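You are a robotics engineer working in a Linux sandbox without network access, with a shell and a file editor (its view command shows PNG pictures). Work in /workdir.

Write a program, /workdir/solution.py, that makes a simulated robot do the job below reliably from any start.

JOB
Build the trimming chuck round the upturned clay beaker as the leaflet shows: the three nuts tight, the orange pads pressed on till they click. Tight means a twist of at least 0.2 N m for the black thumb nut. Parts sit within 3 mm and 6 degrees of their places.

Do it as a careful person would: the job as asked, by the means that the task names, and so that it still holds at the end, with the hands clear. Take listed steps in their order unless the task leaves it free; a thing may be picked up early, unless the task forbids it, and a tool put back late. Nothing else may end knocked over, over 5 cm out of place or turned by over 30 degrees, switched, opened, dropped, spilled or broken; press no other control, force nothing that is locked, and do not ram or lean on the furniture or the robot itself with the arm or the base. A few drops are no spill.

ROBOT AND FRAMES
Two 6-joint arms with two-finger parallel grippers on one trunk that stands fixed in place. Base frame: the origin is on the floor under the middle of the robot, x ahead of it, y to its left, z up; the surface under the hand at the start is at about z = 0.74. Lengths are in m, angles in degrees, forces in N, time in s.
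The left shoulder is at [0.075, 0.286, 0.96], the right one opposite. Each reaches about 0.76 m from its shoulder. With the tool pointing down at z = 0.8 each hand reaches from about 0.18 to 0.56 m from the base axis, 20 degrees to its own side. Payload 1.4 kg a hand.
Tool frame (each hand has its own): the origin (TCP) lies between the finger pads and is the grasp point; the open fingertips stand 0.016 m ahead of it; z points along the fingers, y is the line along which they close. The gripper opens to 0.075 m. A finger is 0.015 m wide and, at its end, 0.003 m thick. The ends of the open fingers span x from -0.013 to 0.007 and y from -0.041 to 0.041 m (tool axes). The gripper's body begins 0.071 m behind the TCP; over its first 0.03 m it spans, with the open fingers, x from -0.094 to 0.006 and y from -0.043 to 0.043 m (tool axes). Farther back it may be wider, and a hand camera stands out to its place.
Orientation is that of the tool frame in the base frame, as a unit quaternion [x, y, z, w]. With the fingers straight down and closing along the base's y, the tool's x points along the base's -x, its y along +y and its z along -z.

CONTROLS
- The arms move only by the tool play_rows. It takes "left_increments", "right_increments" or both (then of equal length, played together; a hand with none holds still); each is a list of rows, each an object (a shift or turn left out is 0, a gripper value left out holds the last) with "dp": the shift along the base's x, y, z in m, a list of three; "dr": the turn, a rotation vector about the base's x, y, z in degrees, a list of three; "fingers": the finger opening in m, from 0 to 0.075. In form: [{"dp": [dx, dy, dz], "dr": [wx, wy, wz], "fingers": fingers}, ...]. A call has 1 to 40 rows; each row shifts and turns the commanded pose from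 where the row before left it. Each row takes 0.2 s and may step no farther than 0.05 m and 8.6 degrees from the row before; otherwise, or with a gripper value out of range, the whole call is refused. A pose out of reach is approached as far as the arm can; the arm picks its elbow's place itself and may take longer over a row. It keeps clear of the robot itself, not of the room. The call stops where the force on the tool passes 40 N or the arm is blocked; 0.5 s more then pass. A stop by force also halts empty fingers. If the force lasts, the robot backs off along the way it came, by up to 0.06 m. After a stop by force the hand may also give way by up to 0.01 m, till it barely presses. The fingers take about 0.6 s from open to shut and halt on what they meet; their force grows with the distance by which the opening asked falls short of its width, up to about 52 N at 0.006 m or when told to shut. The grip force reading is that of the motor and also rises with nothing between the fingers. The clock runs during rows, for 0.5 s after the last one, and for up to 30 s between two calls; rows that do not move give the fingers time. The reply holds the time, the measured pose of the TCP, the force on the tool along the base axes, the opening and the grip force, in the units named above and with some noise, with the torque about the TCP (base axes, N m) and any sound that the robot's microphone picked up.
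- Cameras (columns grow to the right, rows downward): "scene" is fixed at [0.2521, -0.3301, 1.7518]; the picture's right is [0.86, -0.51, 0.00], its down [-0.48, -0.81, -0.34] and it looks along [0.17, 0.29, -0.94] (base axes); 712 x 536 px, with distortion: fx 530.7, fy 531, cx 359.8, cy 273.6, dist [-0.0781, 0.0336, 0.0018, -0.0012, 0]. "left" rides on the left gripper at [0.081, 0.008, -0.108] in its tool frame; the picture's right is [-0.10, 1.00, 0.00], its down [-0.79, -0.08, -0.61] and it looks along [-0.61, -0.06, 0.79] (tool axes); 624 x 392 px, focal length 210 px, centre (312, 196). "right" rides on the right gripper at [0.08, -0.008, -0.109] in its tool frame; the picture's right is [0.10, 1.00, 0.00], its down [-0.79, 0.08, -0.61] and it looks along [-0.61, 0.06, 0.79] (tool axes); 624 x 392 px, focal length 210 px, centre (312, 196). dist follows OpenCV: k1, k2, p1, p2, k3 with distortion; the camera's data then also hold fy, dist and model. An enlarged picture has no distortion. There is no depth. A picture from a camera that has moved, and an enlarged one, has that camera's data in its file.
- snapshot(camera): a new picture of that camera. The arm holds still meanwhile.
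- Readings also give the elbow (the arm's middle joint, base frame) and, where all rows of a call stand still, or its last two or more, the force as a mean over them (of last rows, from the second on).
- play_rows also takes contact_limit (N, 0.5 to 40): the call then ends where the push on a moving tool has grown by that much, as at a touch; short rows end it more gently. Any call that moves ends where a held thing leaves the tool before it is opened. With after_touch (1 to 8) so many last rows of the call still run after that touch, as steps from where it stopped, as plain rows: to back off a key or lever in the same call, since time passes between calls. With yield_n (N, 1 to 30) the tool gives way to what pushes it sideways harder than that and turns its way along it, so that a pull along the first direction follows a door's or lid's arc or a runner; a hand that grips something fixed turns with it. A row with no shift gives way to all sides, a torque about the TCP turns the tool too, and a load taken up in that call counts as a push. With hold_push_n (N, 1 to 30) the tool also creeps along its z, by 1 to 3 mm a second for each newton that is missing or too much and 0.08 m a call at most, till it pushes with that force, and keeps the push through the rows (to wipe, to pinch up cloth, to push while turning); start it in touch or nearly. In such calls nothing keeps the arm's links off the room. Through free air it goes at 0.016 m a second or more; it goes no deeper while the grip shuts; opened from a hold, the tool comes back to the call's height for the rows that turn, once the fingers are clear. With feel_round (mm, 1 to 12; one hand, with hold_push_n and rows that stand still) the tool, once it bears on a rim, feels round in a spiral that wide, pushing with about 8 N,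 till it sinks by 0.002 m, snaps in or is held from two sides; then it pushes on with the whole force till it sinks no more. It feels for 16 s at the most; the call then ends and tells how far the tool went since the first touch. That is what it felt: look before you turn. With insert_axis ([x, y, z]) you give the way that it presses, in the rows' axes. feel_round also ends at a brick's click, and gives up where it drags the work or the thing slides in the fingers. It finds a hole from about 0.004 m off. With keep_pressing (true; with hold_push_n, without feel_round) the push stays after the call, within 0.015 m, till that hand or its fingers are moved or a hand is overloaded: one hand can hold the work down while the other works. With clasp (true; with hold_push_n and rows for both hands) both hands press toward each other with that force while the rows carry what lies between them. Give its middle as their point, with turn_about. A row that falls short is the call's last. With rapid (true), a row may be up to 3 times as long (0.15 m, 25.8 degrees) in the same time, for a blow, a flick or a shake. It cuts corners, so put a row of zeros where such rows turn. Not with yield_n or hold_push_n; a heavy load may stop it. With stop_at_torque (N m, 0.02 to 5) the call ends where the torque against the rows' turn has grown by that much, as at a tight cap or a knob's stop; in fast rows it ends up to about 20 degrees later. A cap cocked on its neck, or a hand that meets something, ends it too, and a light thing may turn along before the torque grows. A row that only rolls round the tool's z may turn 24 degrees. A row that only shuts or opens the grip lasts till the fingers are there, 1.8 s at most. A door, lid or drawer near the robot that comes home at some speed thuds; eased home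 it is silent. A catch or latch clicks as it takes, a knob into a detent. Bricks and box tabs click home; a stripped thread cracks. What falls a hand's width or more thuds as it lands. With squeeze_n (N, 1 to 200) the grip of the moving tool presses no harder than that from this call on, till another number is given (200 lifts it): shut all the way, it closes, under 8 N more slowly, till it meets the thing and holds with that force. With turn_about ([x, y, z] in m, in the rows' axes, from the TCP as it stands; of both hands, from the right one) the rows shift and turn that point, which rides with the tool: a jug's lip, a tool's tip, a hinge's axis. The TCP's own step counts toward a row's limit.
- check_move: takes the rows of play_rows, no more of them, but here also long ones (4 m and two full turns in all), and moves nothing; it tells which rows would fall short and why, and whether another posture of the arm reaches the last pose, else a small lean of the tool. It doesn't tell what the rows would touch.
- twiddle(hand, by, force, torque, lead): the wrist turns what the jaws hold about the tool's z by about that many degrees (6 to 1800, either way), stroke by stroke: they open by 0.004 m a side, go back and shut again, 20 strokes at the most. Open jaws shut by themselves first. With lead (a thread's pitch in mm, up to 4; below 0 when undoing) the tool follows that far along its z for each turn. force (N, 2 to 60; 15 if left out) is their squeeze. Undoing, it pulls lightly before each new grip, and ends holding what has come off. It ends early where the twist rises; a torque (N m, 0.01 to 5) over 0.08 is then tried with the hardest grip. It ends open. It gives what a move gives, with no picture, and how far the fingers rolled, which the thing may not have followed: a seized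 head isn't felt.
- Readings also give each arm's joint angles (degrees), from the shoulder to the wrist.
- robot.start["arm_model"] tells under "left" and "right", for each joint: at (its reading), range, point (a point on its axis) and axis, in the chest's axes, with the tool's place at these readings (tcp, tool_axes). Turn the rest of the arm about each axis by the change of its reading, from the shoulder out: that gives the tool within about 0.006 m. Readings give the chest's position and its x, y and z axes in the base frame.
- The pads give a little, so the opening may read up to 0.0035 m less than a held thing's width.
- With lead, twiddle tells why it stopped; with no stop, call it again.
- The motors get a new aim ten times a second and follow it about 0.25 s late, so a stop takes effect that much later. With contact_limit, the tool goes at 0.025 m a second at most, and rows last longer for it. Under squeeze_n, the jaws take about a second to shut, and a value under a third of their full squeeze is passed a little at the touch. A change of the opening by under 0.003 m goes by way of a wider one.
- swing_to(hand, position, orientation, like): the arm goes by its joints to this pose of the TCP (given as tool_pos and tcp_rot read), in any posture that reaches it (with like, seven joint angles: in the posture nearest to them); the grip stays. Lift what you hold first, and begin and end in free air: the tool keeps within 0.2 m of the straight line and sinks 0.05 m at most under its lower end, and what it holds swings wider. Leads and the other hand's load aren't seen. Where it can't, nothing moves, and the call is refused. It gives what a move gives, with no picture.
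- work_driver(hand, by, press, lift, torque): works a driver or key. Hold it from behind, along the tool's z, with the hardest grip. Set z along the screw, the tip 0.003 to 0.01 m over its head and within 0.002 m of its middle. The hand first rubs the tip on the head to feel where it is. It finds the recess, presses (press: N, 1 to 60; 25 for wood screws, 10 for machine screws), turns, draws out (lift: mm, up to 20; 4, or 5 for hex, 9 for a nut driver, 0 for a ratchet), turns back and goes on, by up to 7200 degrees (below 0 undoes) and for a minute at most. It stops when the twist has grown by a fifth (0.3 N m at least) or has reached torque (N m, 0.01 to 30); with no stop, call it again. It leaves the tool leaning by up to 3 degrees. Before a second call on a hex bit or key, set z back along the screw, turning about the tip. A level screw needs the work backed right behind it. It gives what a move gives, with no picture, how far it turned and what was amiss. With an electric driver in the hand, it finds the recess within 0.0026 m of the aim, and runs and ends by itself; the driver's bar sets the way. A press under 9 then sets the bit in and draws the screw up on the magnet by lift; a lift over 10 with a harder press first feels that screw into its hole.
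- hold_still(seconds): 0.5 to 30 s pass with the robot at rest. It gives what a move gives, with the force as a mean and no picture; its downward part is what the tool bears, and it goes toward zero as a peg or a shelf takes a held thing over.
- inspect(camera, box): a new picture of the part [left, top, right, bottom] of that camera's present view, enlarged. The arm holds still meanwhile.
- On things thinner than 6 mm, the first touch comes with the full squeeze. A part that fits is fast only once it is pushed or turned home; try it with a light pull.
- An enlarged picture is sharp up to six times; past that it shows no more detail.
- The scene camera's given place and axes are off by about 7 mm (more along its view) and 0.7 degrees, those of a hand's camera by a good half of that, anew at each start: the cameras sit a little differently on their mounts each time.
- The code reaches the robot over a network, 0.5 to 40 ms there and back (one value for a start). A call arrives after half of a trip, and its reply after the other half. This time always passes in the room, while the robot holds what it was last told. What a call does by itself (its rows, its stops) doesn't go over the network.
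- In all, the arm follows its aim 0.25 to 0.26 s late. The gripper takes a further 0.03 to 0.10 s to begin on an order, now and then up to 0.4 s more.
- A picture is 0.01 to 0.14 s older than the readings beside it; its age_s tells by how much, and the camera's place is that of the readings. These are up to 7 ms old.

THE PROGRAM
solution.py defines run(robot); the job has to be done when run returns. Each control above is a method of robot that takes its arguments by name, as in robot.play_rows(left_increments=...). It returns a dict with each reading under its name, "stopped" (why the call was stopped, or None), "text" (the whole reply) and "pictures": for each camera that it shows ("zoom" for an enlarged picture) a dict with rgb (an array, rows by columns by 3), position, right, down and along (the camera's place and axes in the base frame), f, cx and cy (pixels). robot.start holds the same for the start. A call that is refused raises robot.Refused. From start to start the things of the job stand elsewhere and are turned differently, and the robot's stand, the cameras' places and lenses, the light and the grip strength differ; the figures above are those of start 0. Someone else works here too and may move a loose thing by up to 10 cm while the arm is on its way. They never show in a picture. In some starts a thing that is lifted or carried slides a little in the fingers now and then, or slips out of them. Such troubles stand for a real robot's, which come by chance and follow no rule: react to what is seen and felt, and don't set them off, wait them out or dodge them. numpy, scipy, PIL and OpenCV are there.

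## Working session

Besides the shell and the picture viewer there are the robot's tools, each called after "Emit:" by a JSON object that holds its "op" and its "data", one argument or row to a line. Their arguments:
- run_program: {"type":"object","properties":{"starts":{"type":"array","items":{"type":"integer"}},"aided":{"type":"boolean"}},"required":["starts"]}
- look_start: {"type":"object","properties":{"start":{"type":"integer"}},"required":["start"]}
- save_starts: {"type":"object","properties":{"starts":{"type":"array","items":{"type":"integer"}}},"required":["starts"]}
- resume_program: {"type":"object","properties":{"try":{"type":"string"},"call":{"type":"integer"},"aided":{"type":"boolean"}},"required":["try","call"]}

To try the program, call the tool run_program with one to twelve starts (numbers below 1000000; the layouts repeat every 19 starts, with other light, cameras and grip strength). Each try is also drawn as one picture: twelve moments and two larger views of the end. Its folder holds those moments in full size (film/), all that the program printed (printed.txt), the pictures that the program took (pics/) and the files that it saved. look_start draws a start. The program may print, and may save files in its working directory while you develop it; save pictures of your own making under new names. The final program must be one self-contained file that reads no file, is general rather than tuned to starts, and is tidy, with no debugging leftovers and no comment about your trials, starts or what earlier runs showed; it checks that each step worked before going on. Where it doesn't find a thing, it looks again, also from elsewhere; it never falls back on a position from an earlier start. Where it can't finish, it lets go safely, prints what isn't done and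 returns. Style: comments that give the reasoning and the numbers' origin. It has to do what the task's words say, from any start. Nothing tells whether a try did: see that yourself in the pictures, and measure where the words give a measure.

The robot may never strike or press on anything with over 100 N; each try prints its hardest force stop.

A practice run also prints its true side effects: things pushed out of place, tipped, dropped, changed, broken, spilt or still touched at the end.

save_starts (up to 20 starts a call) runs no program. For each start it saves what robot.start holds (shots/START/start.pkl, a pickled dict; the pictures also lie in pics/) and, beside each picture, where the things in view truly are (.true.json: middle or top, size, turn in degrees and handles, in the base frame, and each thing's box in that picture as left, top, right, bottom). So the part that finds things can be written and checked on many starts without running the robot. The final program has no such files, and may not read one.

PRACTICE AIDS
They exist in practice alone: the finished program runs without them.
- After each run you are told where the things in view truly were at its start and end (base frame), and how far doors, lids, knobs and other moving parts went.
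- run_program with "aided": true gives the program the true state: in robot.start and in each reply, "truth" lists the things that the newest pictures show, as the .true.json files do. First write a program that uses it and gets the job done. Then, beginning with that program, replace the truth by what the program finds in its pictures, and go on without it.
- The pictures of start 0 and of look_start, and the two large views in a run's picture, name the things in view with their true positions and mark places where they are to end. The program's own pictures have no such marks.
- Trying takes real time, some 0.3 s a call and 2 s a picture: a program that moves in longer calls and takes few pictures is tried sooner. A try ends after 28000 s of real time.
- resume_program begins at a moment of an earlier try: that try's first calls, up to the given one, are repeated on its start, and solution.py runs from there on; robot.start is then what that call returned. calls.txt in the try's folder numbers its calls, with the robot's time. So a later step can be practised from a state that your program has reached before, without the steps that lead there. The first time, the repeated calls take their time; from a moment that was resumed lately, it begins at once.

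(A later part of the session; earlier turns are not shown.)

```bash
cd /workdir; sed -n 1,330p src/70_moves.py
```

```text
# ---------------------------------------------------------------- handling

REGRIP = 1.5    # what setting a part down on the way counts as, against awkwardness
SHALLOW = 0.15  # and what each millimetre of a shallower grip does

RAKE_GAP = 6 * MM   # room between a rake and the part as it comes down

# One carry: the azimuths at which the part is taken and placed, and the pose it goes to.
Move = collections.namedtuple("Move", "cost thing arm pitch taken placed depth goal")


class Hands:
    """Both arms and the cameras at work on the things of one table."""

    def __init__(self, robot):
        self.robot = robot
        self.arms = [Arm(robot, "left"), Arm(robot, "right")]
        self.things = []
        self.eyes = Eyes(robot, self.arms, self.things)
        self.ground = np.full(Relief.CELLS, TABLE + TALLEST, np.float32)
        self.plate = self.bench = None
        self.ghosts = []    # parts as they will stand in the finished chuck
        self.dropped = []   # parts as they were when they slipped out
        self.last_move = None
        self.failed = []    # the moves that went wrong in the present step

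    def other(self, arm):
        return self.arms[1 - self.arms.index(arm)]

    def loose(self, kind):
        return [thing for thing in self.things if thing.kind == kind and not thing.fitted]

    def relief(self, *without, extra=()):
        absent = [*without, *(arm.held for arm in self.arms)]
        return Relief(self.ground, [*extra, *(thing for thing in self.things if thing not in absent)])

    def look(self, wanted, centre, radius, *arms, thorough=False):
        """Fit things to close-ups by these arms' cameras (None: the scene's).

        Tells whether the first thing was found and none of the others is plainly missing.
        """
        pictures = [self.eyes.shoot(arm, centre, radius) for arm in arms]
        shares = self.eyes.study(pictures, wanted, thorough=thorough)
        return shares[wanted[0]] is not None and all(s is None or s >= FOUND for s in shares.values())

    def find_again(self, thing, margin, *arms):
        """Look at one part, held or not, where it is believed to be."""
        holder = next((arm for arm in self.arms if arm.held is thing), None)
        middle = carry(holder.pose @ holder.grip if holder else thing.pose, thing.shape.middle)
        if not self.look([thing], middle, thing.shape.reach + margin, *arms):
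            raise self.astray(thing, "is not where it should be")

    def astray(self, thing, how):
        """The trouble of a part that is not to be had; what looked like it is trusted less from now on."""
        self.eyes.mirages.append(Thing(thing.kind, thing.pose))
        return Trouble(f"the {thing.kind} {how}")

    # ------------------------------------------------------------ getting about

    def aloft(self, arm, bearing=None, pitch=10 * DEG):
        """A pose high and near the arm's base; without a bearing, well to its own side."""
        if bearing is None:
            bearing = 85 * DEG if arm.side == "left" else -85 * DEG
        place = arm.linkage.base + [0.26 * np.cos(bearing), 0.26 * np.sin(bearing), 1.0]
        return frame(place, tool_axes(bearing, pitch))

    def make_room(self, arm, way):
        """Send the other arm aside if it stands in this one's way."""
        other = self.other(arm)
        if berth(arm, way, other).min() < min(0.035, berth(arm, [arm.pose], other)[0] - MM):
            self.travel(other, self.aloft(other, 40 * DEG if other.side == "left" else -40 * DEG))

    def travel(self, arm, goal, opening=None):
        """Go to a pose by a clear way."""
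        relief = self.relief()
        width = arm.opening if opening is None else max(opening, arm.opening)
        way = route(arm, arm.pose, goal, relief, width)
        if way is None:
            middle = self.aloft(arm, arm.bearing(arm.pose[:3, 3])[0])
            legs = [route(arm, *ends, relief, width) for ends in ((arm.pose, middle), (middle, goal))]
            if None in legs:
                raise Trouble(f"the {arm.side} arm finds no clear way")
            way = legs[0] + legs[1]
        self.make_room(arm, way)
        arm.follow(way, opening)

    def take_post(self, worker, centre, lowest, under=0.02):
        """Bring the idle hand's camera to where it sees the work across the worker's own view.

        Returns the idle arm, or None (the scene camera) if it has no place with that much room under it.
        """
        arm = self.other(worker)
        own_view = unit((centre - self.eyes.camera(worker)[:3, 3]) * [1, 1, 0])
        poses = [arm.pose]
        for way, rise, distance, aside in itertools.product(
                np.arange(0, 360, 12) * DEG, np.array([22, 35, 50]) * DEG, (0.23, 0.3, 0.4, 0.5),
                np.array([-30, 0, 30]) * DEG):
            eye = centre + distance * rot(UP * way) @ [-np.cos(rise), 0, np.sin(rise)]
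            # 22 degrees off the tool's axis the view passes well beyond the fingertips.
            axes = tool_axes(way + aside, 68 * DEG - rise)
            poses.append(frame(eye - axes @ arm.mount[:3, 3], axes))
        relief, poses = self.relief(), np.array(poses)
        for allowed in (lambda: arm.linkage.room(poses) > 25 * MM,
                        lambda: berth(arm, poses, worker, [lowest]) > 0.05,
                        lambda: relief.clearance(outline(arm, poses, WIDE_OPEN) - under * UP) > 0.02):
            poses = poses[allowed()]
            if not len(poses):
                return None
        cameras = poses @ arm.mount
        sight = centre - cameras[:, :3, 3]
        moves = norm(poses[:, :3, 3] - arm.pose[:3, 3])
        costs = (1.5 * (unit(sight * [1, 1, 0]) @ own_view) ** 2 + norm(sight) / 0.3
                 + 0.4 * (moves > MM) + 0.3 * moves + 6 * (1 - (unit(sight) * cameras[:, :3, 2]).sum(1)))
        blockers = [(worker.solids(), worker.pose, 3 * MM)]
        blockers += [(t.shape.solids, t.pose, -0.3 * MM) for t in self.things
                     if t is not worker.held and norm(t.place - centre) < 0.25]
        points = centre + corners((-0.012, 0, 0.012), (-0.012, 0, 0.012), (0, 0.006))

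        def cost_with_view(i):
            own = [(arm.solids(WIDE_OPEN)[:9], poses[i], 3 * MM)]
            return costs[i] + 4 * hidden(points, cameras[i, :3, 3], blockers + own).mean()

        for i in sorted(np.argsort(costs)[:60], key=cost_with_view)[:6]:
            if moves[i] < MM:
                return arm
            way = route(arm, arm.pose, poses[i], relief, WIDE_OPEN)
            if way and berth(arm, way, worker).min() > min(0.02, berth(arm, [arm.pose], worker)[0] - MM):
                arm.follow(way, WIDE_OPEN)
                return arm
        return None

    # ------------------------------------------------------------ taking stock

    def face(self, arm, aside):
        """Hold a hand aloft, looking that far to its own side of the plate (None: out of the way)."""
        if aside is None:
            return self.travel(arm, self.aloft(arm), WIDE_OPEN)
        ahead = np.clip(arm.bearing(self.plate.place)[0], -1, 1) if self.plate else 0.0
        bearing = ahead + (aside if arm.side == "left" else -aside)
        self.travel(arm, self.aloft(arm, bearing, 30 * DEG), WIDE_OPEN)

    def face_both(self, aside):
        for arm in self.arms:
            self.face(arm, aside)

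    def anchor(self):
        """Find the plate; as first seen it fixes the frame that cameras and arms are fitted into."""
        for aside, least in ((None, 0.55), (0.0, 0.55), (40 * DEG, FOUND), (None, FOUND)):
            self.face_both(aside)
            Overview(self.eyes).find("plate", least, [])
            if self.things:
                self.plate = self.things[0]
                self.plate.spread, self.plate.fitted = None, True
                self.look([self.plate], self.plate.place, 0.13, None)
                return
        raise Trouble("the plate is nowhere to be seen")

    def missing(self):
        """The kinds of which not all are accounted for."""
        return [kind for kind in KIT if sum(thing.kind == kind for thing in self.things) < KIT[kind]]

    def survey(self):
        """Find every loose part afresh, and how high other things may stand.

        The scene camera looks with the arms aside and with them ahead, as each hides some of
        the table. The hands' cameras add views from the side. Doubtful fits are taken last.
        """
        def overview(arm=None):
            view = Overview(self.eyes, arm)
            if disturbed:   # what has been moved, or has rolled, is still near the rest
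                view.reachable &= self.on_table(view.places, 0.2)
            elif arm is None:
                self.eyes.laid_out.append(view.picture.tone)
            return view

        def map_clutter(view):
            hulls.append(view.clutter())
            self.ground = np.maximum(np.min(hulls, 0), Relief.bare(self.arms))

        def take_in(arm, least):
            view = overview(arm)
            for kind in self.missing():
                view.find(kind, least, hints[kind])
            map_clutter(view)

        self.face_both(None)
        hulls, disturbed = [], self.bench is not None
        hints = {kind: [thing.pose for thing in self.loose(kind) if not thing.fallen] for kind in KIT}
        for thing, ghost in itertools.product(self.dropped, self.ghosts):
            if ghost.kind == thing.kind and apart(ghost.pose, thing.pose) < 0.03:
                hints[thing.kind].append(ghost.pose)    # it may have dropped into its seat
        self.things[:] = [thing for thing in self.things if thing.fitted]
        take_in(None, SURE)
        self.face_both(0.0)
        take_in(None, SURE)
        registered = [arm for arm in self.arms if self.register(arm)]
        for arm in registered:
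            take_in(arm, SURE)
            self.face(arm, 40 * DEG)
            take_in(arm, SURE)
        for least in (0.55, FOUND):
            for aside in (None, 0.0):
                if disturbed and self.missing():
                    self.face_both(aside)
                    view = overview()
                    self.hunt(view, least + 0.1)
                    map_clutter(view)
            for aside, arm in itertools.product((20 * DEG, -20 * DEG, None), self.arms):
                if self.missing():
                    self.face(arm, aside)
                    take_in(arm if arm in registered and aside else None, least)
        if not disturbed:   # between the parts as they were laid out there is surely table
            self.bench = ConvexHull([thing.place[:2] for thing in self.things], qhull_options="QJ")

    def plausible(self, thing):
        """Whether a part can be where it seems to be: not deep under the plate, nor inside a thing."""
        def depth(a, b):
            points = carry(inverse(b.pose) @ a.pose, part_skin(a.kind, 3 * MM))
            return -min(solid.distance(points).min() for solid in b.shape.solids)

        # The solids lack their holes, so pins and rods may seem to pierce other parts.
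        slender = "pin", "rod"
        depths = [depth(thing, other) for other in self.things if other.kind not in slender]
        depths += [depth(other, thing) for other in self.things if thing.kind in slender]
        way = thing.middle - self.plate.place
        return max(depths) < 3.5 * MM and (way[2] > 0 or norm(way[:2]) > PLATE_RADIUS - 20 * MM)

    def hunt(self, view, least):
        """Seek what is missing, however it may lie, wherever the scene camera shows something new.

        From above alone, lying and leaning look much alike, so a hand's camera has the last word.
        """
        def promise(lead):
            kind, share, _, poses = lead
            thing = Thing(kind, poses[0])
            near = any(old.kind == kind and apart(old.pose, thing.pose) < 0.12 for old in self.dropped)
            return share * self.eyes.trust(thing) + 0.2 * near + 0.2 * self.plausible(thing)

        def quality(thing, learn=False):
            weight = self.eyes.trust(thing) * (1 if thing.spread is STANDING else 0.88)
            self.things.append(thing)
            share = self.eyes.study(pictures, [thing], learn)[thing] or 0
            self.things.pop()
            return share * weight

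        leads = [(kind, *lead) for kind in self.missing() if kind in GRIPS for lead in view.leads(kind)]
        for kind, share, picture, poses in sorted(leads, key=promise, reverse=True)[:5]:
            centre = carry(poses[0], SHAPES[kind].middle)
            taken = any(norm(thing.middle - centre) < 12 * MM for thing in self.things)
            if share < GONE or taken or kind not in self.missing():
                continue
            # While parts are missing the map is incomplete, so the hand stays well above the table.
            near, far = sorted(self.arms, key=lambda arm: arm.bearing(centre)[1])
            arm = (self.take_post(far, centre, far.pose, under=0.06)
                   or self.take_post(near, centre, near.pose, under=0.06))
            pictures = [picture, self.eyes.shoot(arm, centre, SHAPES[kind].reach + 25 * MM)]
            thing = max((Thing(kind, pose, spread) for pose in poses for spread in (STANDING, TUMBLED)),
                        key=quality)
            loose = thing.spread is TUMBLED  # DEV
            if quality(thing, learn=True) > least and self.plausible(thing):
                self.things.append(thing)
                view.strike(thing)
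            print("  hunted", kind, thing in self.things, "loose" * loose, np.round(thing.middle, 3), round(tilt(thing.pose) / DEG), round(np.arctan2(thing.pose[1, 2], thing.pose[0, 2]) / DEG), round(self.eyes.last[1][thing] or 0, 2))  # DEV

    def check_table(self):
        """Notice if a loose part has been moved, before an arm can run into it."""
        for thing in self.things:
            reach = thing.shape.reach
            if not thing.fitted and thing.kind != "rod" and self.eyes.in_view(thing.middle, reach):
                picture = self.eyes.shoot(None, thing.middle, reach + 10 * MM)
                share = self.eyes.study([picture], [thing], learn=False)[thing]
                if share is not None and share < GONE and thing.watched:
                    raise Trouble(f"the {thing.kind} has been moved")
                thing.watched |= (share or 0) > SURE

    def register(self, arm):
        """Tie an arm to the plate; its camera is first tied to its fingers."""
        for rise in (0, 20 * MM, 40 * MM):
            if rise:
                arm.glide(raised(arm.pose, 20 * MM))
            arm.calibrated = arm.calibrated or self.eyes.calibrate(arm)
            if arm.calibrated and self.look([self.plate], self.plate.place, 0.14, arm, None, thorough=True):
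                return True
        return False

    # ------------------------------------------------------------ picking up and setting down

    def dislike(self, pitch, azimuth):
        """By arm: the extra cost of grips like those that went wrong, so that the next try differs."""
        extra = np.zeros((len(self.arms), *np.broadcast(pitch, azimuth).shape))
        for move in self.failed:
            for used in {move.taken, move.placed} - {None}:
                unlike = np.hypot((pitch - move.pitch) / (15 * DEG), wrap(azimuth - used) / (35 * DEG))
                extra[self.arms.index(move.arm)] += 0.5 * np.exp(-unlike ** 2)
        return extra

    def costs(self, kind, place, relief, **options):
        """The awkwardness of holding a part at a place, by arm, pitch and azimuth."""
        costs = [grip_costs(arm, kind, place, relief, **options) for arm in self.arms]
        return costs + self.dislike(PITCHES[:, None], AZIMUTHS)

    def tool_costs(self, kind, tools, relief, spare=7 * MM, **options):
        """The same by arm for any tool poses."""
        openings = open_for(kind, spare), open_for(kind, 0)
        return np.array([awkwardness(arm, tools, relief, openings, **options) for arm in self.arms])

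    def costs_at(self, kind, goal, relief, onward=(), **options):
        """The same for letting go of it at a goal, and at that goal's shifts onward."""
        lean = goal[:3, :3] @ rot(-UP * heading(goal))
        return np.max([self.costs(kind, goal[:3, 3] + shift, relief, spare=RELEASE, lean=lean, **options)
                       for shift in (0, *onward)], 0)

    def spare_spots(self, thing, relief, count=8):
        """Empty places on the table, the handiest for the two arms first."""
        height = relief.layers[0].reshape(relief.CELLS)
        room = ndimage.distance_transform_edt(height < TABLE + MM)[::5, ::5] * relief.CELL
        places = relief.places()[::5, ::5]
        radius = thing.shape.reach if thing.fallen else np.abs(np.array(thing.shape.bounds)[:, :2]).max()
        distances = np.array([arm.bearing(places)[1] for arm in self.arms])
        costs = (np.abs(distances - 0.38).max(0) + 0.3 * norm(places - self.plate.place[:2])
                 - np.minimum(room, radius + 0.05))
        costs[(room < radius + 0.022) | (distances.min(0) > 0.55) | ~self.on_table(places)] = np.inf
        spots = []
        while len(spots) < count and np.isfinite(costs.min()):
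            spots.append(np.r_[places.reshape(-1, 2)[costs.argmin()], TABLE])
            costs[norm(places - spots[-1][:2]) < 0.05] = np.inf
        return spots
```

```bash
cd /workdir; sed -n 331,640p src/70_moves.py
```

```text
    def stands(self, thing, relief):
        """Where a part can be stood aside: a rod in an empty hole of the rack, others on the table."""
        if thing.kind != "rod":
            return self.spare_spots(thing, relief)
        holes = [rack.pose @ hole for rack in self.loose("rack") for hole in RACK_HOLES]
        rods = [rod for rod in self.loose("rod") if rod is not thing]
        return [hole[:3, 3] for hole in holes if all(apart(hole, rod.pose) > 0.02 for rod in rods)]

    def on_table(self, places, margin=0.04):
        sides = self.bench.equations
        return (places[..., :2] @ sides[:, :2].T + sides[:, 2]).max(-1) < margin

    def plan(self, thing, goal, rise, onward=()):
        """The next move toward a goal that is entered from that far above.

        Where no one grip suits both ends, the part goes by way of a spare spot, where
        it can change hands and pitch and be turned.
        """
        kind, relief = thing.kind, self.relief(thing)
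        if thing.fallen:
            ends = [thing.pose]
            if kind == "pin":   # it is the same either way up
                ends.append(thing.pose @ frame(UP * thing.shape.height, rot([np.pi, 0, 0])))
            plans = [(self.plan_fallen(thing, pose, goal, rise, relief), pose) for pose in ends]
            move, thing.pose = min(plans, key=lambda plan: plan[0].cost)
            return move
        turn = round(wrap(heading(goal) - heading(thing.pose)) / TURN_STEP) % len(AZIMUTHS)
        moves = []
        for depth in [PLAIN, *SHALLOW_GRIPS.get(kind, ())]:
            here = self.costs(kind, thing.place, relief, depth=depth)
            there = self.costs_at(kind, goal, relief, onward, rise=rise, depth=depth) + SHALLOW * sum(depth)
            direct = Carry(kind, here, there)
            moves.append(Move(direct.costs[turn], thing, *direct.choice(turn, self.arms), depth, goal))
            regrip = REGRIP * (4 if kind == "rod" else 1)     # a rod has to be threaded into the rack
            if moves[-1].cost <= here.min() + there.min() + regrip:
                continue
            for place in self.stands(thing, relief):
                spot = self.costs(kind, place, relief, slack=3 * MM, depth=depth)
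                first, rest = Carry(kind, here, spot), Carry(kind, spot, there).costs
                rest = np.minimum(rest, chained(Carry(kind, spot, spot).costs, rest)[0] + REGRIP)
                total, share = (table[turn] for table in chained(first.costs, rest))
                pose = upright(*place, heading(thing.pose) + AZIMUTHS[share])
                moves.append(Move(total + regrip, thing, *first.choice(share, self.arms), depth, pose))
        return min(moves, key=by_score)

    def plan_fallen(self, thing, pose, goal, rise, relief):
        """The same for a part that lies at pose.

        Taken with the fingers leaning toward its foot, it can be tipped upright without the hand
        getting level. Where no such grip is to be had, it is first laid down anew in the open.
        """
        kind, hinge, lying = thing.kind, unit(np.cross(UP, pose[:3, 2])), TOPPLED[thing.kind][0]
        grips, held = fallen_grips(kind, pose)
        pitches, azimuths, depths = zip(*grips)
        over = max(thing.overlap(pose @ held[0]) + 6 * MM, 25 * MM)
        here = self.tool_costs(kind, pose @ held, relief, 6 * MM, rise=over)
        here += self.dislike(np.array(pitches), np.array(azimuths))
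        spins = np.array([upright(0, 0, 0, azimuth) for azimuth in AZIMUTHS[::2]])
        targets = [] if kind in SLANTS else [(goal, 0)]
        targets += [(frame(place), SLANTS.get(kind, 0)) for place in self.stands(thing, relief)[:4]]
        targets += [(frame(place), lying) for place in self.spare_spots(thing, relief, 4)]
        moves, onward = [Move(np.inf, thing, *[None] * 6)], np.full_like(here, np.inf)
        for target, slant in targets:
            poses = target @ spins @ resting(kind, rot(hinge * (slant * DEG - tilt(pose))) @ pose[:3, :3])
            tools = poses @ held[:, None]
            if target is goal:
                there = self.tool_costs(kind, tools, relief, RELEASE, rise=rise)
                there[:, [depth != PLAIN for depth in depths]] = np.inf
            else:
                there = self.tool_costs(kind, tools, relief, rise=35 * MM, slack=2 * MM) + REGRIP
            if slant == lying:
                there += (there + onward[..., None]).min((0, 1))
            else:
                onward = np.minimum(onward, there.min(2))
            total = here[..., None] + there
            arm, grip, spin = np.unravel_index(total.argmin(), total.shape)
            moves.append(Move(total.min(), thing, self.arms[arm], pitches[grip], azimuths[grip],
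                              None if slant else azimuth_of(tools[grip, spin]), depths[grip],
                              goal if target is goal else poses[spin]))
        return min(moves, key=by_score)

    def straddle(self, arm, thing, azimuth, pitch, depth=PLAIN, spare=7 * MM):
        """Bring the open fingers down on both sides of a part, looking at each stage."""
        def grip(height=0.0):
            return raised(hold(thing.kind, thing.pose, azimuth, pitch, depth), height)

        hold = fallen_grip if thing.fallen else grip_pose
        clear = thing.overlap(grip())
        self.travel(arm, pulled_in(arm, [grip(clear + 25 * MM)])[0], open_for(thing.kind, spare))
        self.make_room(arm, [grip()])
        self.find_again(thing, 25 * MM, arm)
        arm.glide(grip(clear + 4 * MM))
        self.find_again(thing, 5 * MM, arm)
        arm.glide(grip())
        self.find_again(thing, 5 * MM, arm)
        if norm(gap(grip(), arm.pose)[:3]) > 1.2 * MM:
            arm.glide(grip())

    def grasp(self, move):
        arm, thing = move.arm, move.thing
        print("plan", thing.kind, round(move.cost, 2), arm.side, round(move.pitch / DEG), round(wrap(move.taken) / DEG), move.placed and round(wrap(move.placed) / DEG), "lying" * int(thing.fallen), move.depth, thing.place, move.goal[:3, 3])  # DEV
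        width, tips, squeeze = GRIPS[thing.kind]
        self.last_move = move
        self.straddle(arm, thing, move.taken, move.pitch, move.depth)
        arm.set_fingers(0.0, squeeze_n=squeeze)
        if abs(arm.opening - width * MM) > 4.5 * MM:
            raise self.astray(thing, "was not between the fingers")
        arm.heard_click = thing.watched = False
        arm.held, arm.grip, arm.grip_spread = thing, inverse(arm.pose) @ thing.pose, FRESH_GRIP
        arm.grip[1, 3] -= carry(arm.grip, UP * (tips + move.depth[0] + 4) * MM)[1]     # the jaws centre it

    def pick(self, move):
        arm, thing = move.arm, move.thing
        self.grasp(move)
        # What has rolled under the rim of the plate has to be drawn out before it is lifted.
        points = carry(thing.pose, thing.shape.points) - self.plate.place
        inmost = points[norm(points[:, :2]).argmin()]
        under = PLATE_RADIUS + 3 * MM - norm(inmost[:2])
        if thing.fallen and under > 0 and inmost[2] < -15 * MM:
            arm.glide(shifted(arm.pose, unit(inmost * [1, 1, 0]) * under + 2 * MM * UP))
        arm.glide(pulled_in(arm, [raised(arm.pose, 25 * MM)], 4 * MM)[0])
        self.check_hold(arm)

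    def check_hold(self, arm, *watchers):
        """See how the part sits in the fingers now, as it may have slid."""
        thing = arm.held
        if arm.opening < (GRIPS[thing.kind][0] - 5) * MM:
            raise Trouble(f"the {thing.kind} has slipped out")
        arm.grip_spread = FRESH_GRIP
        self.find_again(thing, 12 * MM, arm, *watchers)

    def holding(self, arm, pose, azimuth, height=0.0):
        """The tool pose that puts the held part over pose; a round one may face any way."""
        if arm.held.kind != "slider" and azimuth is not None:
            pose = pose @ upright(0, 0, 0, azimuth - azimuth_of(pose @ inverse(arm.grip)))
        return raised(pose @ inverse(arm.grip), height)

    def lower(self, arm, pose, azimuth, end, leg=6 * MM, give=3 * MM):
        """Bring the held part down to a height over pose, or until it bears.

        The arm is a spring of some 2 N/mm, so how far it stays behind its command tells the
        push better than the force reading does. The joints' friction alone can hold it back by
        3 mm, but then it keeps moving. Returns the height that the part got to.
        """
        def reached():
            return (arm.pose @ arm.grip)[2, 3] - pose[2, 3]

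        height = reached() - max(arm.lag[2], 0)
        while height > end + 1e-6:
            heights, before = np.linspace(height, max(height - leg, end), 4)[1:], reached()
            height = heights[-1]
            if not arm.reach_for([self.holding(arm, pose, azimuth, h) for h in heights]):
                raise Trouble(f"the {arm.side} arm was stopped with the {arm.held.kind}")
            if arm.lag[2] > give + 3 * MM * (before - reached() > 0.4 * leg):
                break
        return reached()

    def let_go(self, arm):
        """Take the push off, open the fingers a little and draw them up clear of the part."""
        thing = arm.held
        arm.play([nudged(arm.reading, np.r_[0, 0, -MM, 0, 0, 0])] * 2)
        thing.pose, thing.spread = arm.pose @ arm.grip, doubt(2, 2)
        arm.held = None
        under_collar = thing.kind == "rod" and carry(inverse(arm.grip), PAD_MIDDLE)[2] < ROD_COLLAR
        arm.set_fingers(open_for(thing.kind, RELEASE + 3.5 * MM * under_collar), squeeze_n=200)
        self.rise_from(arm, thing)

    def rise_from(self, arm, thing):
        arm.glide(pulled_in(arm, [raised(arm.pose, thing.overlap(arm.pose) + 12 * MM)], 3 * MM)[0])

    def set_down(self, arm, pose, azimuth):
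        """Put the held part on the table."""
        thing = arm.held
        self.travel(arm, self.holding(arm, pose, azimuth, 30 * MM))
        self.check_hold(arm)
        arm.glide(self.holding(arm, pose, azimuth, 6 * MM))
        self.lower(arm, pose, azimuth, -12 * MM, leg=3 * MM, give=2.5 * MM)
        self.let_go(arm)
        pose = nudged(pose, gap(thing.pose, pose) * [1, 1, 0, 0, 0, 1])
        if tilt(pose) < 45 * DEG:   # from a slant it has dropped onto its foot
            pose = upright(*pose[:2, 3], TABLE, heading(pose))
        thing.pose, thing.spread = pose, STANDING
        self.find_again(thing, 10 * MM, arm)

    def fetch(self, things, goal, rise, onward=()):
        """Get one of the parts in hand, held so that it can go to the goal; the last move."""
        for _ in range(5):
            move = min((self.plan(thing, goal, rise, onward) for thing in things), key=by_score)
            things = [move.thing]
            if np.isfinite(move.cost):
                self.pick(move)
                if move.goal is goal:
                    return move
                self.set_down(move.arm, move.goal, move.placed)
            elif self.takeable(move.thing):
                break
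            else:
                self.free_up(move.thing)
        raise self.astray(things[0], "cannot be brought to its place")

    def put_aside(self, arm):
        """Stand the held part wherever that is easiest."""
        thing, relief = arm.held, self.relief()
        options = [upright(*place, azimuth) for place in self.stands(thing, relief) for azimuth in AZIMUTHS]
        tools = np.array(options).reshape(-1, 4, 4) @ inverse(arm.grip)
        costs = awkwardness(arm, tools, relief, [open_for(thing.kind)], slack=3 * MM)
        if not np.isfinite(costs).any():
            raise Trouble(f"there is no place to put the {thing.kind}")
        self.set_down(arm, options[costs.argmin()], azimuth_of(tools[costs.argmin()]))

    # ------------------------------------------------------------ parts that no hand can take

    def takeable(self, thing, *without, extra=()):
        relief = self.relief(thing, *without, extra=extra)
        if thing.fallen:
            tools = thing.pose @ fallen_grips(thing.kind, thing.pose)[1]
            return np.isfinite(self.tool_costs(thing.kind, tools, relief, 6 * MM)).any()
        return np.isfinite(self.costs(thing.kind, thing.place, relief, slack=MM)).any()

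    def carry_off(self, thing):
        """Carry a part to a spare spot that the finished chuck leaves open; whether that can be done."""
        here = self.costs(thing.kind, thing.place, self.relief(thing))
        later, moves = self.relief(thing, extra=self.ghosts), []
        for place in self.spare_spots(thing, later) if np.isfinite(here.min()) else ():
            way = Carry(thing.kind, here, self.costs(thing.kind, place, later, slack=3 * MM))
            turn = way.costs.argmin()
            pose = upright(*place, heading(thing.pose) + AZIMUTHS[turn])
            moves.append(Move(way.costs[turn], thing, *way.choice(turn, self.arms), PLAIN, pose))
        move = min(moves, key=by_score, default=None)
        if move is None or not np.isfinite(move.cost):
            return False
        self.pick(move)
        self.set_down(move.arm, move.goal, move.placed)
        return True

    def free_up(self, thing, later=()):
        """See to it that a part can be taken, even once the later things stand in the chuck."""
        for _ in range(4):
            if self.takeable(thing, extra=later):
                return
            if not thing.fallen and (self.carry_off(thing) or self.rake(thing, later)):
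                continue
            near = [other for other in self.things if 0 < apart(other.pose, thing.pose) < 0.2
                    and not (other.fitted or other.fallen or other.kind in ("rack", "rod"))]
            if not any(self.takeable(thing, other) and self.carry_off(other) for other in near):
                break
        raise self.astray(thing, "is where no hand can take it")

    def rake_ways(self, thing, later):
        """Clear ways to push a part, as (awkwardness of taking it afterwards, angle, shifts)."""
        relief, ahead = self.relief(thing), self.relief(thing, extra=later)
        body = carry(thing.pose, part_skin(thing.kind, 5 * MM)) + MM * UP
        for angle, length in itertools.product(AZIMUTHS[::2], (0.03, 0.055, 0.08)):
            shifts = np.outer(np.linspace(-RAKE_GAP, length, 8), rot(UP * angle)[:, 0])
            end = thing.place + shifts[-1]
            if self.on_table(end) and relief.clearance(body + shifts[1:, None]).min() > 7 * MM:
                # Where one push is not enough, it should at least bring the part nearer.
                then = min(self.costs(thing.kind, end, ahead, slack=4 * MM).min(),
                           100 * min(arm.bearing(end)[1] for arm in self.arms))
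                yield then + 40 * length, angle, shifts

    def rake(self, thing, later):
        """Draw a part toward where it can be taken; whether there is a way to.

        A slider held on its side is a hook that reaches 5 cm beyond the fingers, and the hand
        is then rolled so that its camera no longer keeps it from leaning.
        """
        rakes = [other for other in self.loose("slider") if other is not thing and self.takeable(other)]
        relief, body, best = self.relief(thing), part_skin("slider", 5 * MM), (np.inf,)
        for then, angle, shifts in sorted(self.rake_ways(thing, later), key=by_score) if rakes else ():
            for slope in np.arange(15, 166, 15) * DEG if then + 6 < best[0] else ():
                pose = rake_pose(thing, angle, slope)
                if relief.clearance(carry(pose, body) + shifts[:, None]).min() > 5 * MM:
                    hold = self.costs_at("slider", shifted(pose, shifts[0]), relief, [shifts[-1] - shifts[0]],
                                         rise=40 * MM, slack=4 * MM)
                    cost = then + hold[:, PITCHES < 46 * DEG].min()     # as it can be taken off the table
                    if cost < best[0]:
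                        best = cost, angle, slope, shifts
        if best[0] == np.inf:
            return False
        cost, angle, slope, shifts = best
        print("push", thing.kind, thing.place, round(cost, 1), round(angle / DEG), round(slope / DEG), shifts[-1] / MM)  # DEV
        start = shifted(rake_pose(thing, angle, slope), shifts[0])
        arm = self.fetch(rakes, start, 40 * MM, [shifts[-1] - shifts[0]]).arm

        def beside(shift, height=0.0):
            pose = self.holding(arm, shifted(rake_pose(thing, angle, slope), shift), None, height)
            return pulled_in(arm, [pose], 2 * MM)[0]

        self.travel(arm, beside(shifts[0], 40 * MM))
        self.check_hold(arm)
        for height in (15 * MM, 0.0):
            self.find_again(thing, 40 * MM, arm)
            arm.glide(beside(shifts[0], height))
        self.find_again(thing, 40 * MM, arm)
        arm.glide(beside(shifts[-1]), 4 * MM)
        print("   pushed", np.round(arm.lag[:3] / MM, 1), arm.force)  # DEV
        for height in (0.0, 40 * MM):
            arm.glide(beside(shifts[-1] + shifts[0], height))
        thing.pose, thing.spread = shifted(thing.pose, shifts[-1]), doubt((8, 8, 0.2), (0.1, 0.1, 15))
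        thing.watched = False
        self.find_again(thing, 35 * MM, arm)
        self.put_aside(arm)
        return True
```

```bash
cd /workdir; cat src/80_job.py
```

```text
# ---------------------------------------------------------------- the chuck

# The leaflet's steps 2 to 9, in its order. For each kind of part: what guides it, the middle of
# the mouth (stud's tip, hole, ...) on that guide, the heights over the plate's face of that mouth
# and of the part's underside when it is home, and how far from the plate's middle it then stands.
SOCKET_CIRCLE = STUD_CIRCLE - SLIDER_SPAN
STEPS = {
    "slider": ("plate", (STUD_CIRCLE, 0, STUD_HEIGHT), STUD_HEIGHT, 0.0, SOCKET_CIRCLE),
    "nut": ("plate", (STUD_CIRCLE, 0, STUD_HEIGHT), STUD_HEIGHT, SLIDER_BAR, STUD_CIRCLE),
    "pin": ("plate", (0, 0, 0), 0.0, -PIN_HOLE, 0.0),
    "cone": ("pin", (0, 0, 46 * MM), 46 * MM - PIN_HOLE, 0.0, 0.0),
    "beaker": ("plate", (0, 0, 0), 46 * MM - PIN_HOLE, 0.0, 0.0),
    "rod": ("slider", (0, 0, SOCKET_MOUTH), SOCKET_MOUTH, SOCKET_FLOOR, SOCKET_CIRCLE),
    "pad": ("rod", (0, 0, 72 * MM), SOCKET_FLOOR + 72 * MM, SOCKET_FLOOR + ROD_COLLAR, SOCKET_CIRCLE),
    "spinner": ("beaker", (0, 0, 105 * MM), 105 * MM, 105 * MM, 0.0),
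}
PLAY = doubt(0.7, 1)        # how much a fitted part can shift and rock in its seat
THREAD_PITCH = 1 * MM
TIGHT = 0.45                # N m; twice what is asked leaves room for error in the reading
TRIES = 6                   # at any one step, before giving up


class Seat:
    """One place in the chuck and the part that sits there."""

    def __init__(self, kind, slot, plate, below):
        self.kind, self.slot, self.plate, self.below = kind, slot, plate, below
        self.thing, self.done, self.clicked = None, False, False
        self.point, mouth, self.level, radius = STEPS[kind][1:]
        self.depth = mouth - self.level
        self.ghost = Thing(kind, plate.pose @ SLOTS[slot] @ frame((radius, 0, self.level)))
        # A nut only drops as far as the start of its thread, some 7 mm short of home.
        self.home = 9 * MM if kind == "nut" else 2.3 * MM

    def __str__(self):
        return self.kind + (f" {self.slot + 1}" if KIT[self.kind] > 1 else "")

    @property
    def guide(self):
        return self.below.thing if self.below else self.plate

    @property
    def mouth(self):
        """The frame of the mouth, upright, where the guide was last seen."""
        pose = self.guide.pose if self.below else self.plate.pose @ SLOTS[self.slot]
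        x, y, _ = carry(pose, self.point)
        if self.kind == "spinner":  # midway, it is true both to the beaker and to the plate
            x, y = (np.array([x, y]) + self.plate.place[:2]) / 2
        return upright(x, y, PLATE_FACE + self.level + self.depth, heading(pose))

    @property
    def goal(self):
        return self.mouth @ frame((-SLIDER_SPAN if self.kind == "slider" else 0, 0, -self.depth))

    def offset(self, pose):
        """How far a part at that pose is to the side of the mouth's axis, and above home."""
        hole = pose @ frame((SLIDER_SPAN if self.kind == "slider" else 0, 0, 0))
        return apart(hole, self.mouth), pose[2, 3] - self.goal[2, 3]

    def on_rails(self, height):
        return self.kind == "slider" and height < 2 * RAIL_HEIGHT

    def holds(self, pose, doubtful=0.0):
        """Whether a part at that pose, give or take what is doubtful of it, is home.

        The limits leave some margin on the 3 mm and 6 degrees that are allowed. A pad that has
        clicked can only be where its rod is, and would take the rod along if it were lifted.
        """
        aside, above = np.array(self.offset(pose)) - max(doubtful, 6 * MM * self.clicked)
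        true = tilt(pose) < (10 if doubtful or self.clicked else 4.5) * DEG
        return true and aside < (1.6 if self.kind == "spinner" else 2.8) * MM and above < self.home


class RackHole(Seat):
    """A hole in the rack, as the seat for a rod that has to be put back."""

    kind, guide, depth, home, clicked = "rod", None, RACK_DEPTH, 8 * MM, False

    def __init__(self, rack, hole):
        self.guide, self.hole = rack, hole

    def __str__(self):
        return "rod for the rack"

    @property
    def mouth(self):
        return upright(*(self.guide.pose @ self.hole)[:2, 3], TABLE + self.hole[2, 3] + RACK_DEPTH)


class Job(Hands):
    """Builds the chuck seat by seat, and takes stock afresh whenever something goes wrong."""

    def __init__(self, robot):
        super().__init__(robot)
        self.seats = []
        # A fit that breaks down numerically is a mishap like any other.
        self.mishaps = Trouble, robot.Refused, ValueError, cv2.error

    def lay_out(self):
        self.anchor()
        for kind, (guide, *_) in STEPS.items():
            below = [seat for seat in self.seats if seat.kind == guide] or [None]
            for slot in range(KIT[kind]):
                self.seats.append(Seat(kind, slot, self.plate, below[slot % len(below)]))
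        self.survey()
        self.ghosts = [seat.ghost for seat in self.seats]

    def look_ahead(self):
        """Fetch now, while the plate is still low, what the growing chuck would put out of reach."""
        order = list(STEPS)
        for kind in order:
            later = [ghost for ghost in self.ghosts if order.index(ghost.kind) <= order.index(kind)]
            gone = [thing for earlier in order[:order.index(kind)] for thing in self.loose(earlier)]
            for thing in self.loose(kind):
                on_table = thing.place[2] < TABLE + 2 * MM and not thing.fallen
                if on_table and not self.takeable(thing, *gone, extra=later):
                    self.free_up(thing, later)

    def next_seat(self):
        """The open seat of the earliest step; the farthest first, lest near parts bar the way."""
        waiting = [seat for seat in self.seats if not seat.done]
        return max((seat for seat in waiting if seat.kind == waiting[0].kind), default=None,
                   key=lambda seat: min(arm.bearing(seat.mouth[:3, 3])[1] for arm in self.arms))

    def fill(self, seat):
        """Put a part into a seat, unless one is there already."""
        things = self.loose(seat.kind)
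        if not things:
            raise Trouble(f"no loose {seat.kind} is to be seen")
        thing = next((thing for thing in things if seat.holds(thing.pose)), None)
        if thing is None:
            # What has fallen goes first, before it can roll on or get in the way.
            strays = [thing for thing in things if thing.fallen or thing.place[2] > TABLE + 10 * MM]
            move = self.fetch(strays or things, seat.goal, seat.depth + 15 * MM)
            thing = move.thing
            self.insert(move.arm, seat, move.placed)
        elif seat.kind == "pad" and not seat.clicked:
            move = self.plan(thing, seat.goal, 15 * MM)
            self.grasp(move)
            self.click(move.arm, seat, move.taken)
            self.let_go(move.arm)
        seat.thing, thing.fitted, thing.spread = thing, True, PLAY

    def insert(self, arm, seat, azimuth):
        """Put the held part into its seat, let go, and see that it sits there."""
        thing, guide, arm.heard_click = arm.held, seat.guide, False
        self.travel(arm, self.holding(arm, seat.goal, azimuth, seat.depth + 15 * MM))
        centre = seat.mouth[:3, 3]
        lowest = self.holding(arm, seat.goal, azimuth)
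        self.make_room(arm, [lowest])
        cameras = arm, self.take_post(arm, centre, lowest)

        def see():
            if guide.spread is not None:
                guide.spread = PLAY
            wanted = [thing] if guide.fitted else [thing, guide]
            if not self.look(wanted, centre, max(thing.shape.reach, 25 * MM), *cameras):
                self.check_hold(arm, cameras[1])
            print("   at", np.round(np.array(seat.offset(thing.pose)) / MM, 1), round(tilt(thing.pose) / DEG, 1), "lag", np.round(arm.lag[:3] / MM, 1))  # DEV
            return seat.offset(thing.pose)

        for count, stir in enumerate(np.linspace(2.5, 5, 8) * MM):
            if count % 3 == 0:      # take bearings, and again if the part keeps catching
                rim = seat.depth
                if count:
                    arm.glide(self.holding(arm, seat.goal, azimuth, rim + 15 * MM))
                self.look([self.plate if guide.fitted else guide], centre, 0.1, *cameras, thorough=True)
                self.check_hold(arm, cameras[1])
            for _ in range(3):
                arm.glide(self.holding(arm, seat.goal, azimuth, rim + 3 * MM))
                if see()[0] < 1.0 * MM:
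                    break
            self.work_in(arm, seat, azimuth, stir)
            arm.grip_spread = arm.grip_spread + doubt(1, 1)     # a push may shift it in the grip
            aside, above = see()
            if above < seat.home or (seat.kind == "pad" and arm.heard_click):
                break
            rim = RAIL_HEIGHT if seat.on_rails(above) else seat.depth
        else:
            raise Trouble(f"the {seat} will not go in")
        # No snug fit centres the beaker and the spinner, so that is done by eye.
        for enough in np.array([0.7, 0.8, 1.0, 1.2, 1.4]) * MM if seat.kind in ("beaker", "spinner") else ():
            if aside > enough:
                arm.glide(self.holding(arm, seat.goal, azimuth, 2.5 * MM))
                self.lower(arm, seat.goal, azimuth, -0.5 * MM)
                aside, _ = see()
        if seat.kind == "pad":
            self.click(arm, seat, azimuth)
        self.let_go(arm)
        self.find_again(thing, 10 * MM, *cameras)
        print("   final", seat, np.round(np.array(seat.offset(thing.pose)) / MM, 1), round(tilt(thing.pose) / DEG, 1))  # DEV
        if not seat.holds(thing.pose):
            raise Trouble(f"the {seat} does not sit right")

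    def set_down(self, arm, pose, azimuth):
        """A rod only stands in the rack, where it has to be worked in like any other seat."""
        thing = arm.held
        if thing.kind != "rod" or azimuth is None:
            return super().set_down(arm, pose, azimuth)
        rack = self.loose("rack")[0]
        seat = RackHole(rack, min(RACK_HOLES, key=lambda hole: apart(rack.pose @ hole, pose)))
        self.insert(arm, seat, azimuth)
        thing.pose, thing.spread = seat.goal, STANDING

    def work_in(self, arm, seat, azimuth, stir):
        """Lower the part; where it catches on a rim, stir it under a light push and go on."""
        goal, caught = seat.goal, np.inf
        for _ in range(4):
            height = self.lower(arm, goal, azimuth, (-3.5 if seat.depth else -0.5) * MM, leg=3 * MM)
            print("   lowered", round(height / MM, 1), np.round(arm.lag[:3] / MM, 1))  # DEV
            if height < seat.home or height > caught - 1.5 * MM or not seat.depth:
                return
            caught, poses = height, []
            for share in np.r_[np.linspace(0.25, 1, 26), 0]:    # two and a half widening rounds
                way = share * stir * np.array([np.cos(21 * share), np.sin(21 * share), 0])
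                if seat.on_rails(height):   # its stud holds one end, so it is swung about that
                    pivot = frame((SLIDER_SPAN, 0, 0))
                    poses.append(goal @ pivot @ upright(0, 0, 0, 1.6 * way[0] / SLIDER_SPAN) @ inverse(pivot))
                else:
                    poses.append(shifted(goal, way))
            arm.reach_for([self.holding(arm, pose, azimuth, height - 3 * MM) for pose in poses])

    def click(self, arm, seat, azimuth):
        """Press a pad on until it has been heard to click; 14 mm of lag is about 20 N."""
        for give in np.array([5, 8, 11, 14]) * MM:
            self.lower(arm, seat.goal, azimuth, -20 * MM, leg=3 * MM, give=give)
            print("   press", np.round(arm.lag[:3] / MM, 1), arm.force, arm.heard_click)  # DEV
            seat.clicked = arm.heard_click
            if seat.clicked:
                return
        raise Trouble(f"the {seat} did not click")

    # ------------------------------------------------------------ nuts

    def strokes(self, nut):
        """The arm, pitch and run of azimuths (falling: clockwise) that turn a nut the most."""
        sunk = [nut.place[0], nut.place[1], PLATE_FACE + SLIDER_BAR]
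        relief, best = self.relief(nut), (0, None)
        tables = [self.costs("nut", place, relief, spare=RELEASE, slack=4 * MM)
                  for place in (nut.place, sunk)]
        for arm, table in zip(self.arms, np.maximum(*tables)):
            ahead = round(arm.bearing(nut.place)[0] / TURN_STEP)
            turns = np.arange(ahead + 17, ahead - 18, -1)   # wider strokes would miss the axis
            for pitch, costs in zip(PITCHES, table):
                costs = costs[turns % len(AZIMUTHS)]
                runs, count = ndimage.label(np.isfinite(costs))
                for run in (runs == i + 1 for i in range(count)):
                    worth = (run.sum() - 1) / (4 + costs[run].mean())
                    if worth > best[0]:
                        best = worth, (arm, pitch, turns[run] * TURN_STEP)
        if best[1] is None:
            raise Trouble("no hand can turn the nut")
        return best[1]

    def tighten(self, seat):
        """Run a nut down its stud, turning the leaning hand about the stud's axis, and seat it."""
        nut = seat.thing
        arm, pitch, azimuths = self.strokes(nut)
        print("strokes", arm.side, round(pitch / DEG), np.round(azimuths[[0, -1]] / DEG))  # DEV
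        self.last_move = Move(0, nut, arm, pitch, azimuths[0], azimuths[-1], PLAIN, seat.goal)
        span = azimuths[0] - azimuths[-1]
        azimuths = np.linspace(azimuths[0], azimuths[-1], int(span / (8 * DEG)) + 2)
        frictions = []      # the torque read at the end of free strokes is the joints' own

        def grip(azimuth, height):
            return grip_pose("nut", raised(seat.goal, height), azimuth, pitch)

        def stroke(height):
            """Turn once through the azimuths; whether the nut came tight."""
            friction, twists = np.clip(np.median(frictions or [0]), 0, 0.3), []
            azimuth = azimuths[0]
            while azimuth > azimuths[-1]:
                if twists and twists[-1] > 0.15:    # it bears: go on in small steps
                    azimuth -= 5 * DEG
                    arm.reach_for([grip(azimuth, height)] * 2)
                elif arm.reach_for([grip(a, height - THREAD_PITCH * (azimuths[0] - a) / (2 * np.pi))
                                    for a in azimuths[azimuths < azimuth]], stop_at_torque=0.3):
                    frictions.append(arm.torque[2])
                    return False
                else:
                    azimuth += min(wrap(azimuth_of(arm.pose) - azimuth), 0) - 5 * DEG
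                    arm.reach_for([grip(azimuth, height)] * 2)
                twists.append(arm.torque[2] - friction)
                print("      twist", round(azimuth / DEG), round(twists[-1], 2), np.round(arm.lag[5] / DEG, 1))  # DEV
                if twists[-1] >= TIGHT:
                    break
            arm.play([arm.reading] * 2)
            # A weak grip slides round the nut before the full twist is reached.
            return twists[-1] >= TIGHT or sum(twist > 0.3 for twist in twists) >= 5

        self.straddle(arm, nut, azimuths[-1], pitch, spare=RELEASE)
        self.make_room(arm, [grip(azimuth, 0) for azimuth in azimuths])
        for count in range(int(12 * 2 * np.pi / span)):     # six or seven turns are due
            back = [azimuth for azimuth in azimuths[::-1] if wrap(azimuth - azimuth_of(arm.pose)) > 0]
            arm.follow([grip(azimuth, seat.offset(nut.pose)[1]) for azimuth in [*back, azimuths[0]]])
            nut.spread = doubt((0.4, 0.4, 1), 0.7)
            if count % 3 == 0:
                self.find_again(nut, 15 * MM, arm)
            arm.set_fingers(0.0)
            if abs(arm.opening - GRIPS["nut"][0] * MM) > 4.5 * MM:
                raise Trouble("the fingers missed the nut")
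            # A push of 3 N starts the thread; after that the hand only follows its lead.
            height = seat.offset(nut.pose)[1]
            tight = stroke(height - 1.5 * MM * (height > 4.5 * MM))
            print("   stroke", count, round(height / MM, 1), tight, arm.torque, np.round(arm.lag / [MM, MM, MM, DEG, DEG, DEG], 1))  # DEV
            arm.set_fingers(open_for("nut", RELEASE))
            if tight:
                break
            nut.pose = raised(nut.pose, -THREAD_PITCH * span / (2 * np.pi))
        else:
            raise Trouble(f"{seat} does not come tight")
        self.rise_from(arm, nut)
        self.find_again(nut, 15 * MM, arm)
        print("   tight at", np.round(np.array(seat.offset(nut.pose)) / MM, 1))  # DEV
        if seat.offset(nut.pose)[1] > 2.5 * MM:
            raise Trouble(f"{seat} binds before it is down")

    # ------------------------------------------------------------ the whole

    def still_holds(self, arm):
        """Feel whether the part is still between the fingers; if not, note where it fell."""
        thing = arm.held
        if thing:
            arm.set_fingers(0.0)
            if arm.opening < (GRIPS[thing.kind][0] - 5) * MM:
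                self.things.remove(thing)
                self.dropped.append(thing)
                thing.pose, arm.held = arm.pose @ arm.grip, None
        return arm.held is not None

    def free_hands(self):
        """After a mishap: put down what is still held, open the fingers and lift them clear."""
        for arm in self.arms:
            if not self.still_holds(arm):
                arm.set_fingers(min(arm.opening + 2 * RELEASE, WIDE_OPEN), squeeze_n=200)
            clear = pulled_in(arm, [raised(arm.pose, 35 * MM)], 4 * MM)[0]     # past the deepest seat
            if clear[2, 3] < 1.0:
                arm.reach_for(between(arm.pose, clear, 6 * MM))
            if arm.held:
                with contextlib.suppress(Trouble):
                    self.put_aside(arm)
            if self.still_holds(arm):   # there is no better place for it than straight down
                pose = arm.pose @ arm.grip
                with contextlib.suppress(Trouble):
                    self.lower(arm, pose, None, TABLE - pose[2, 3] - 5 * MM)
                self.dropped.append(arm.held)
                self.let_go(arm)

    def inspect(self):
        """With the hands clear, see that every part that shows is still in its place.

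        From up here the cameras are good to some 3 mm only, so this is no measure of the fit
        (that was taken from close by) but tells if anything has been knocked since.
        """
        self.face_both(20 * DEG)
        for seat in self.seats:
            thing = seat.thing
            thing.spread = PLAY
            pictures = [self.eyes.shoot(arm, thing.middle, thing.shape.reach + 30 * MM)
                        for arm in (*self.arms, None)]
            share = self.eyes.study(pictures, [thing])[thing]
            print("   inspect", seat, share, np.round(np.array(seat.offset(thing.pose)) / MM, 1), round(tilt(thing.pose) / DEG, 1))  # DEV
            if share is not None and (share < GONE or not seat.holds(thing.pose, 3 * MM)):
                if seat.kind == "spinner":  # nothing rests on it, so it can be put on again
                    seat.thing, seat.done, thing.fitted = None, False, False
                raise Trouble(f"the {seat} has not stayed in its place")

    def build(self):
        """Work through the leaflet; after any mishap, free the hands and take stock afresh."""
        failures, stale = collections.Counter(), False
        while True:
            step, self.last_move = "taking stock", None
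            try:
                if stale:
                    self.free_hands()
                    self.survey()
                step = "clearing the way"
                if failures[step] < 3:      # it is only a precaution
                    self.look_ahead()
                while seat := self.next_seat():
                    step = str(seat)
                    self.check_table()
                    if seat.thing is None:
                        self.fill(seat)
                    if seat.kind == "nut":
                        self.tighten(seat)
                    seat.done, self.last_move = True, None
                    self.failed.clear()
                step = "the last look"
                return self.inspect()
            except self.mishaps as trouble:
                print(f"!! {step}: {trouble}")  # DEV
                if not isinstance(trouble, Trouble): traceback.print_exc(file=sys.stdout)  # DEV
                failures[step] += 1
                if failures[step] == TRIES:
                    raise Trouble(f"{step}: {trouble}") from trouble
                if self.last_move:
                    self.failed.append(self.last_move)
                stale = True


def run(robot):
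    job = Job(robot)
    try:
        job.lay_out()
        job.build()
    except job.mishaps as trouble:
        with contextlib.suppress(*job.mishaps):
            job.free_hands()
            job.face_both(None)
        undone = [str(seat) for seat in job.seats if not seat.done] or ["the check of the whole chuck"]
        print(f"Gave up at {trouble}. Not done: {', '.join(undone) if job.seats else 'everything'}.")
    else:
        print("The chuck is built: the nuts are tight and the pads have clicked.")
```

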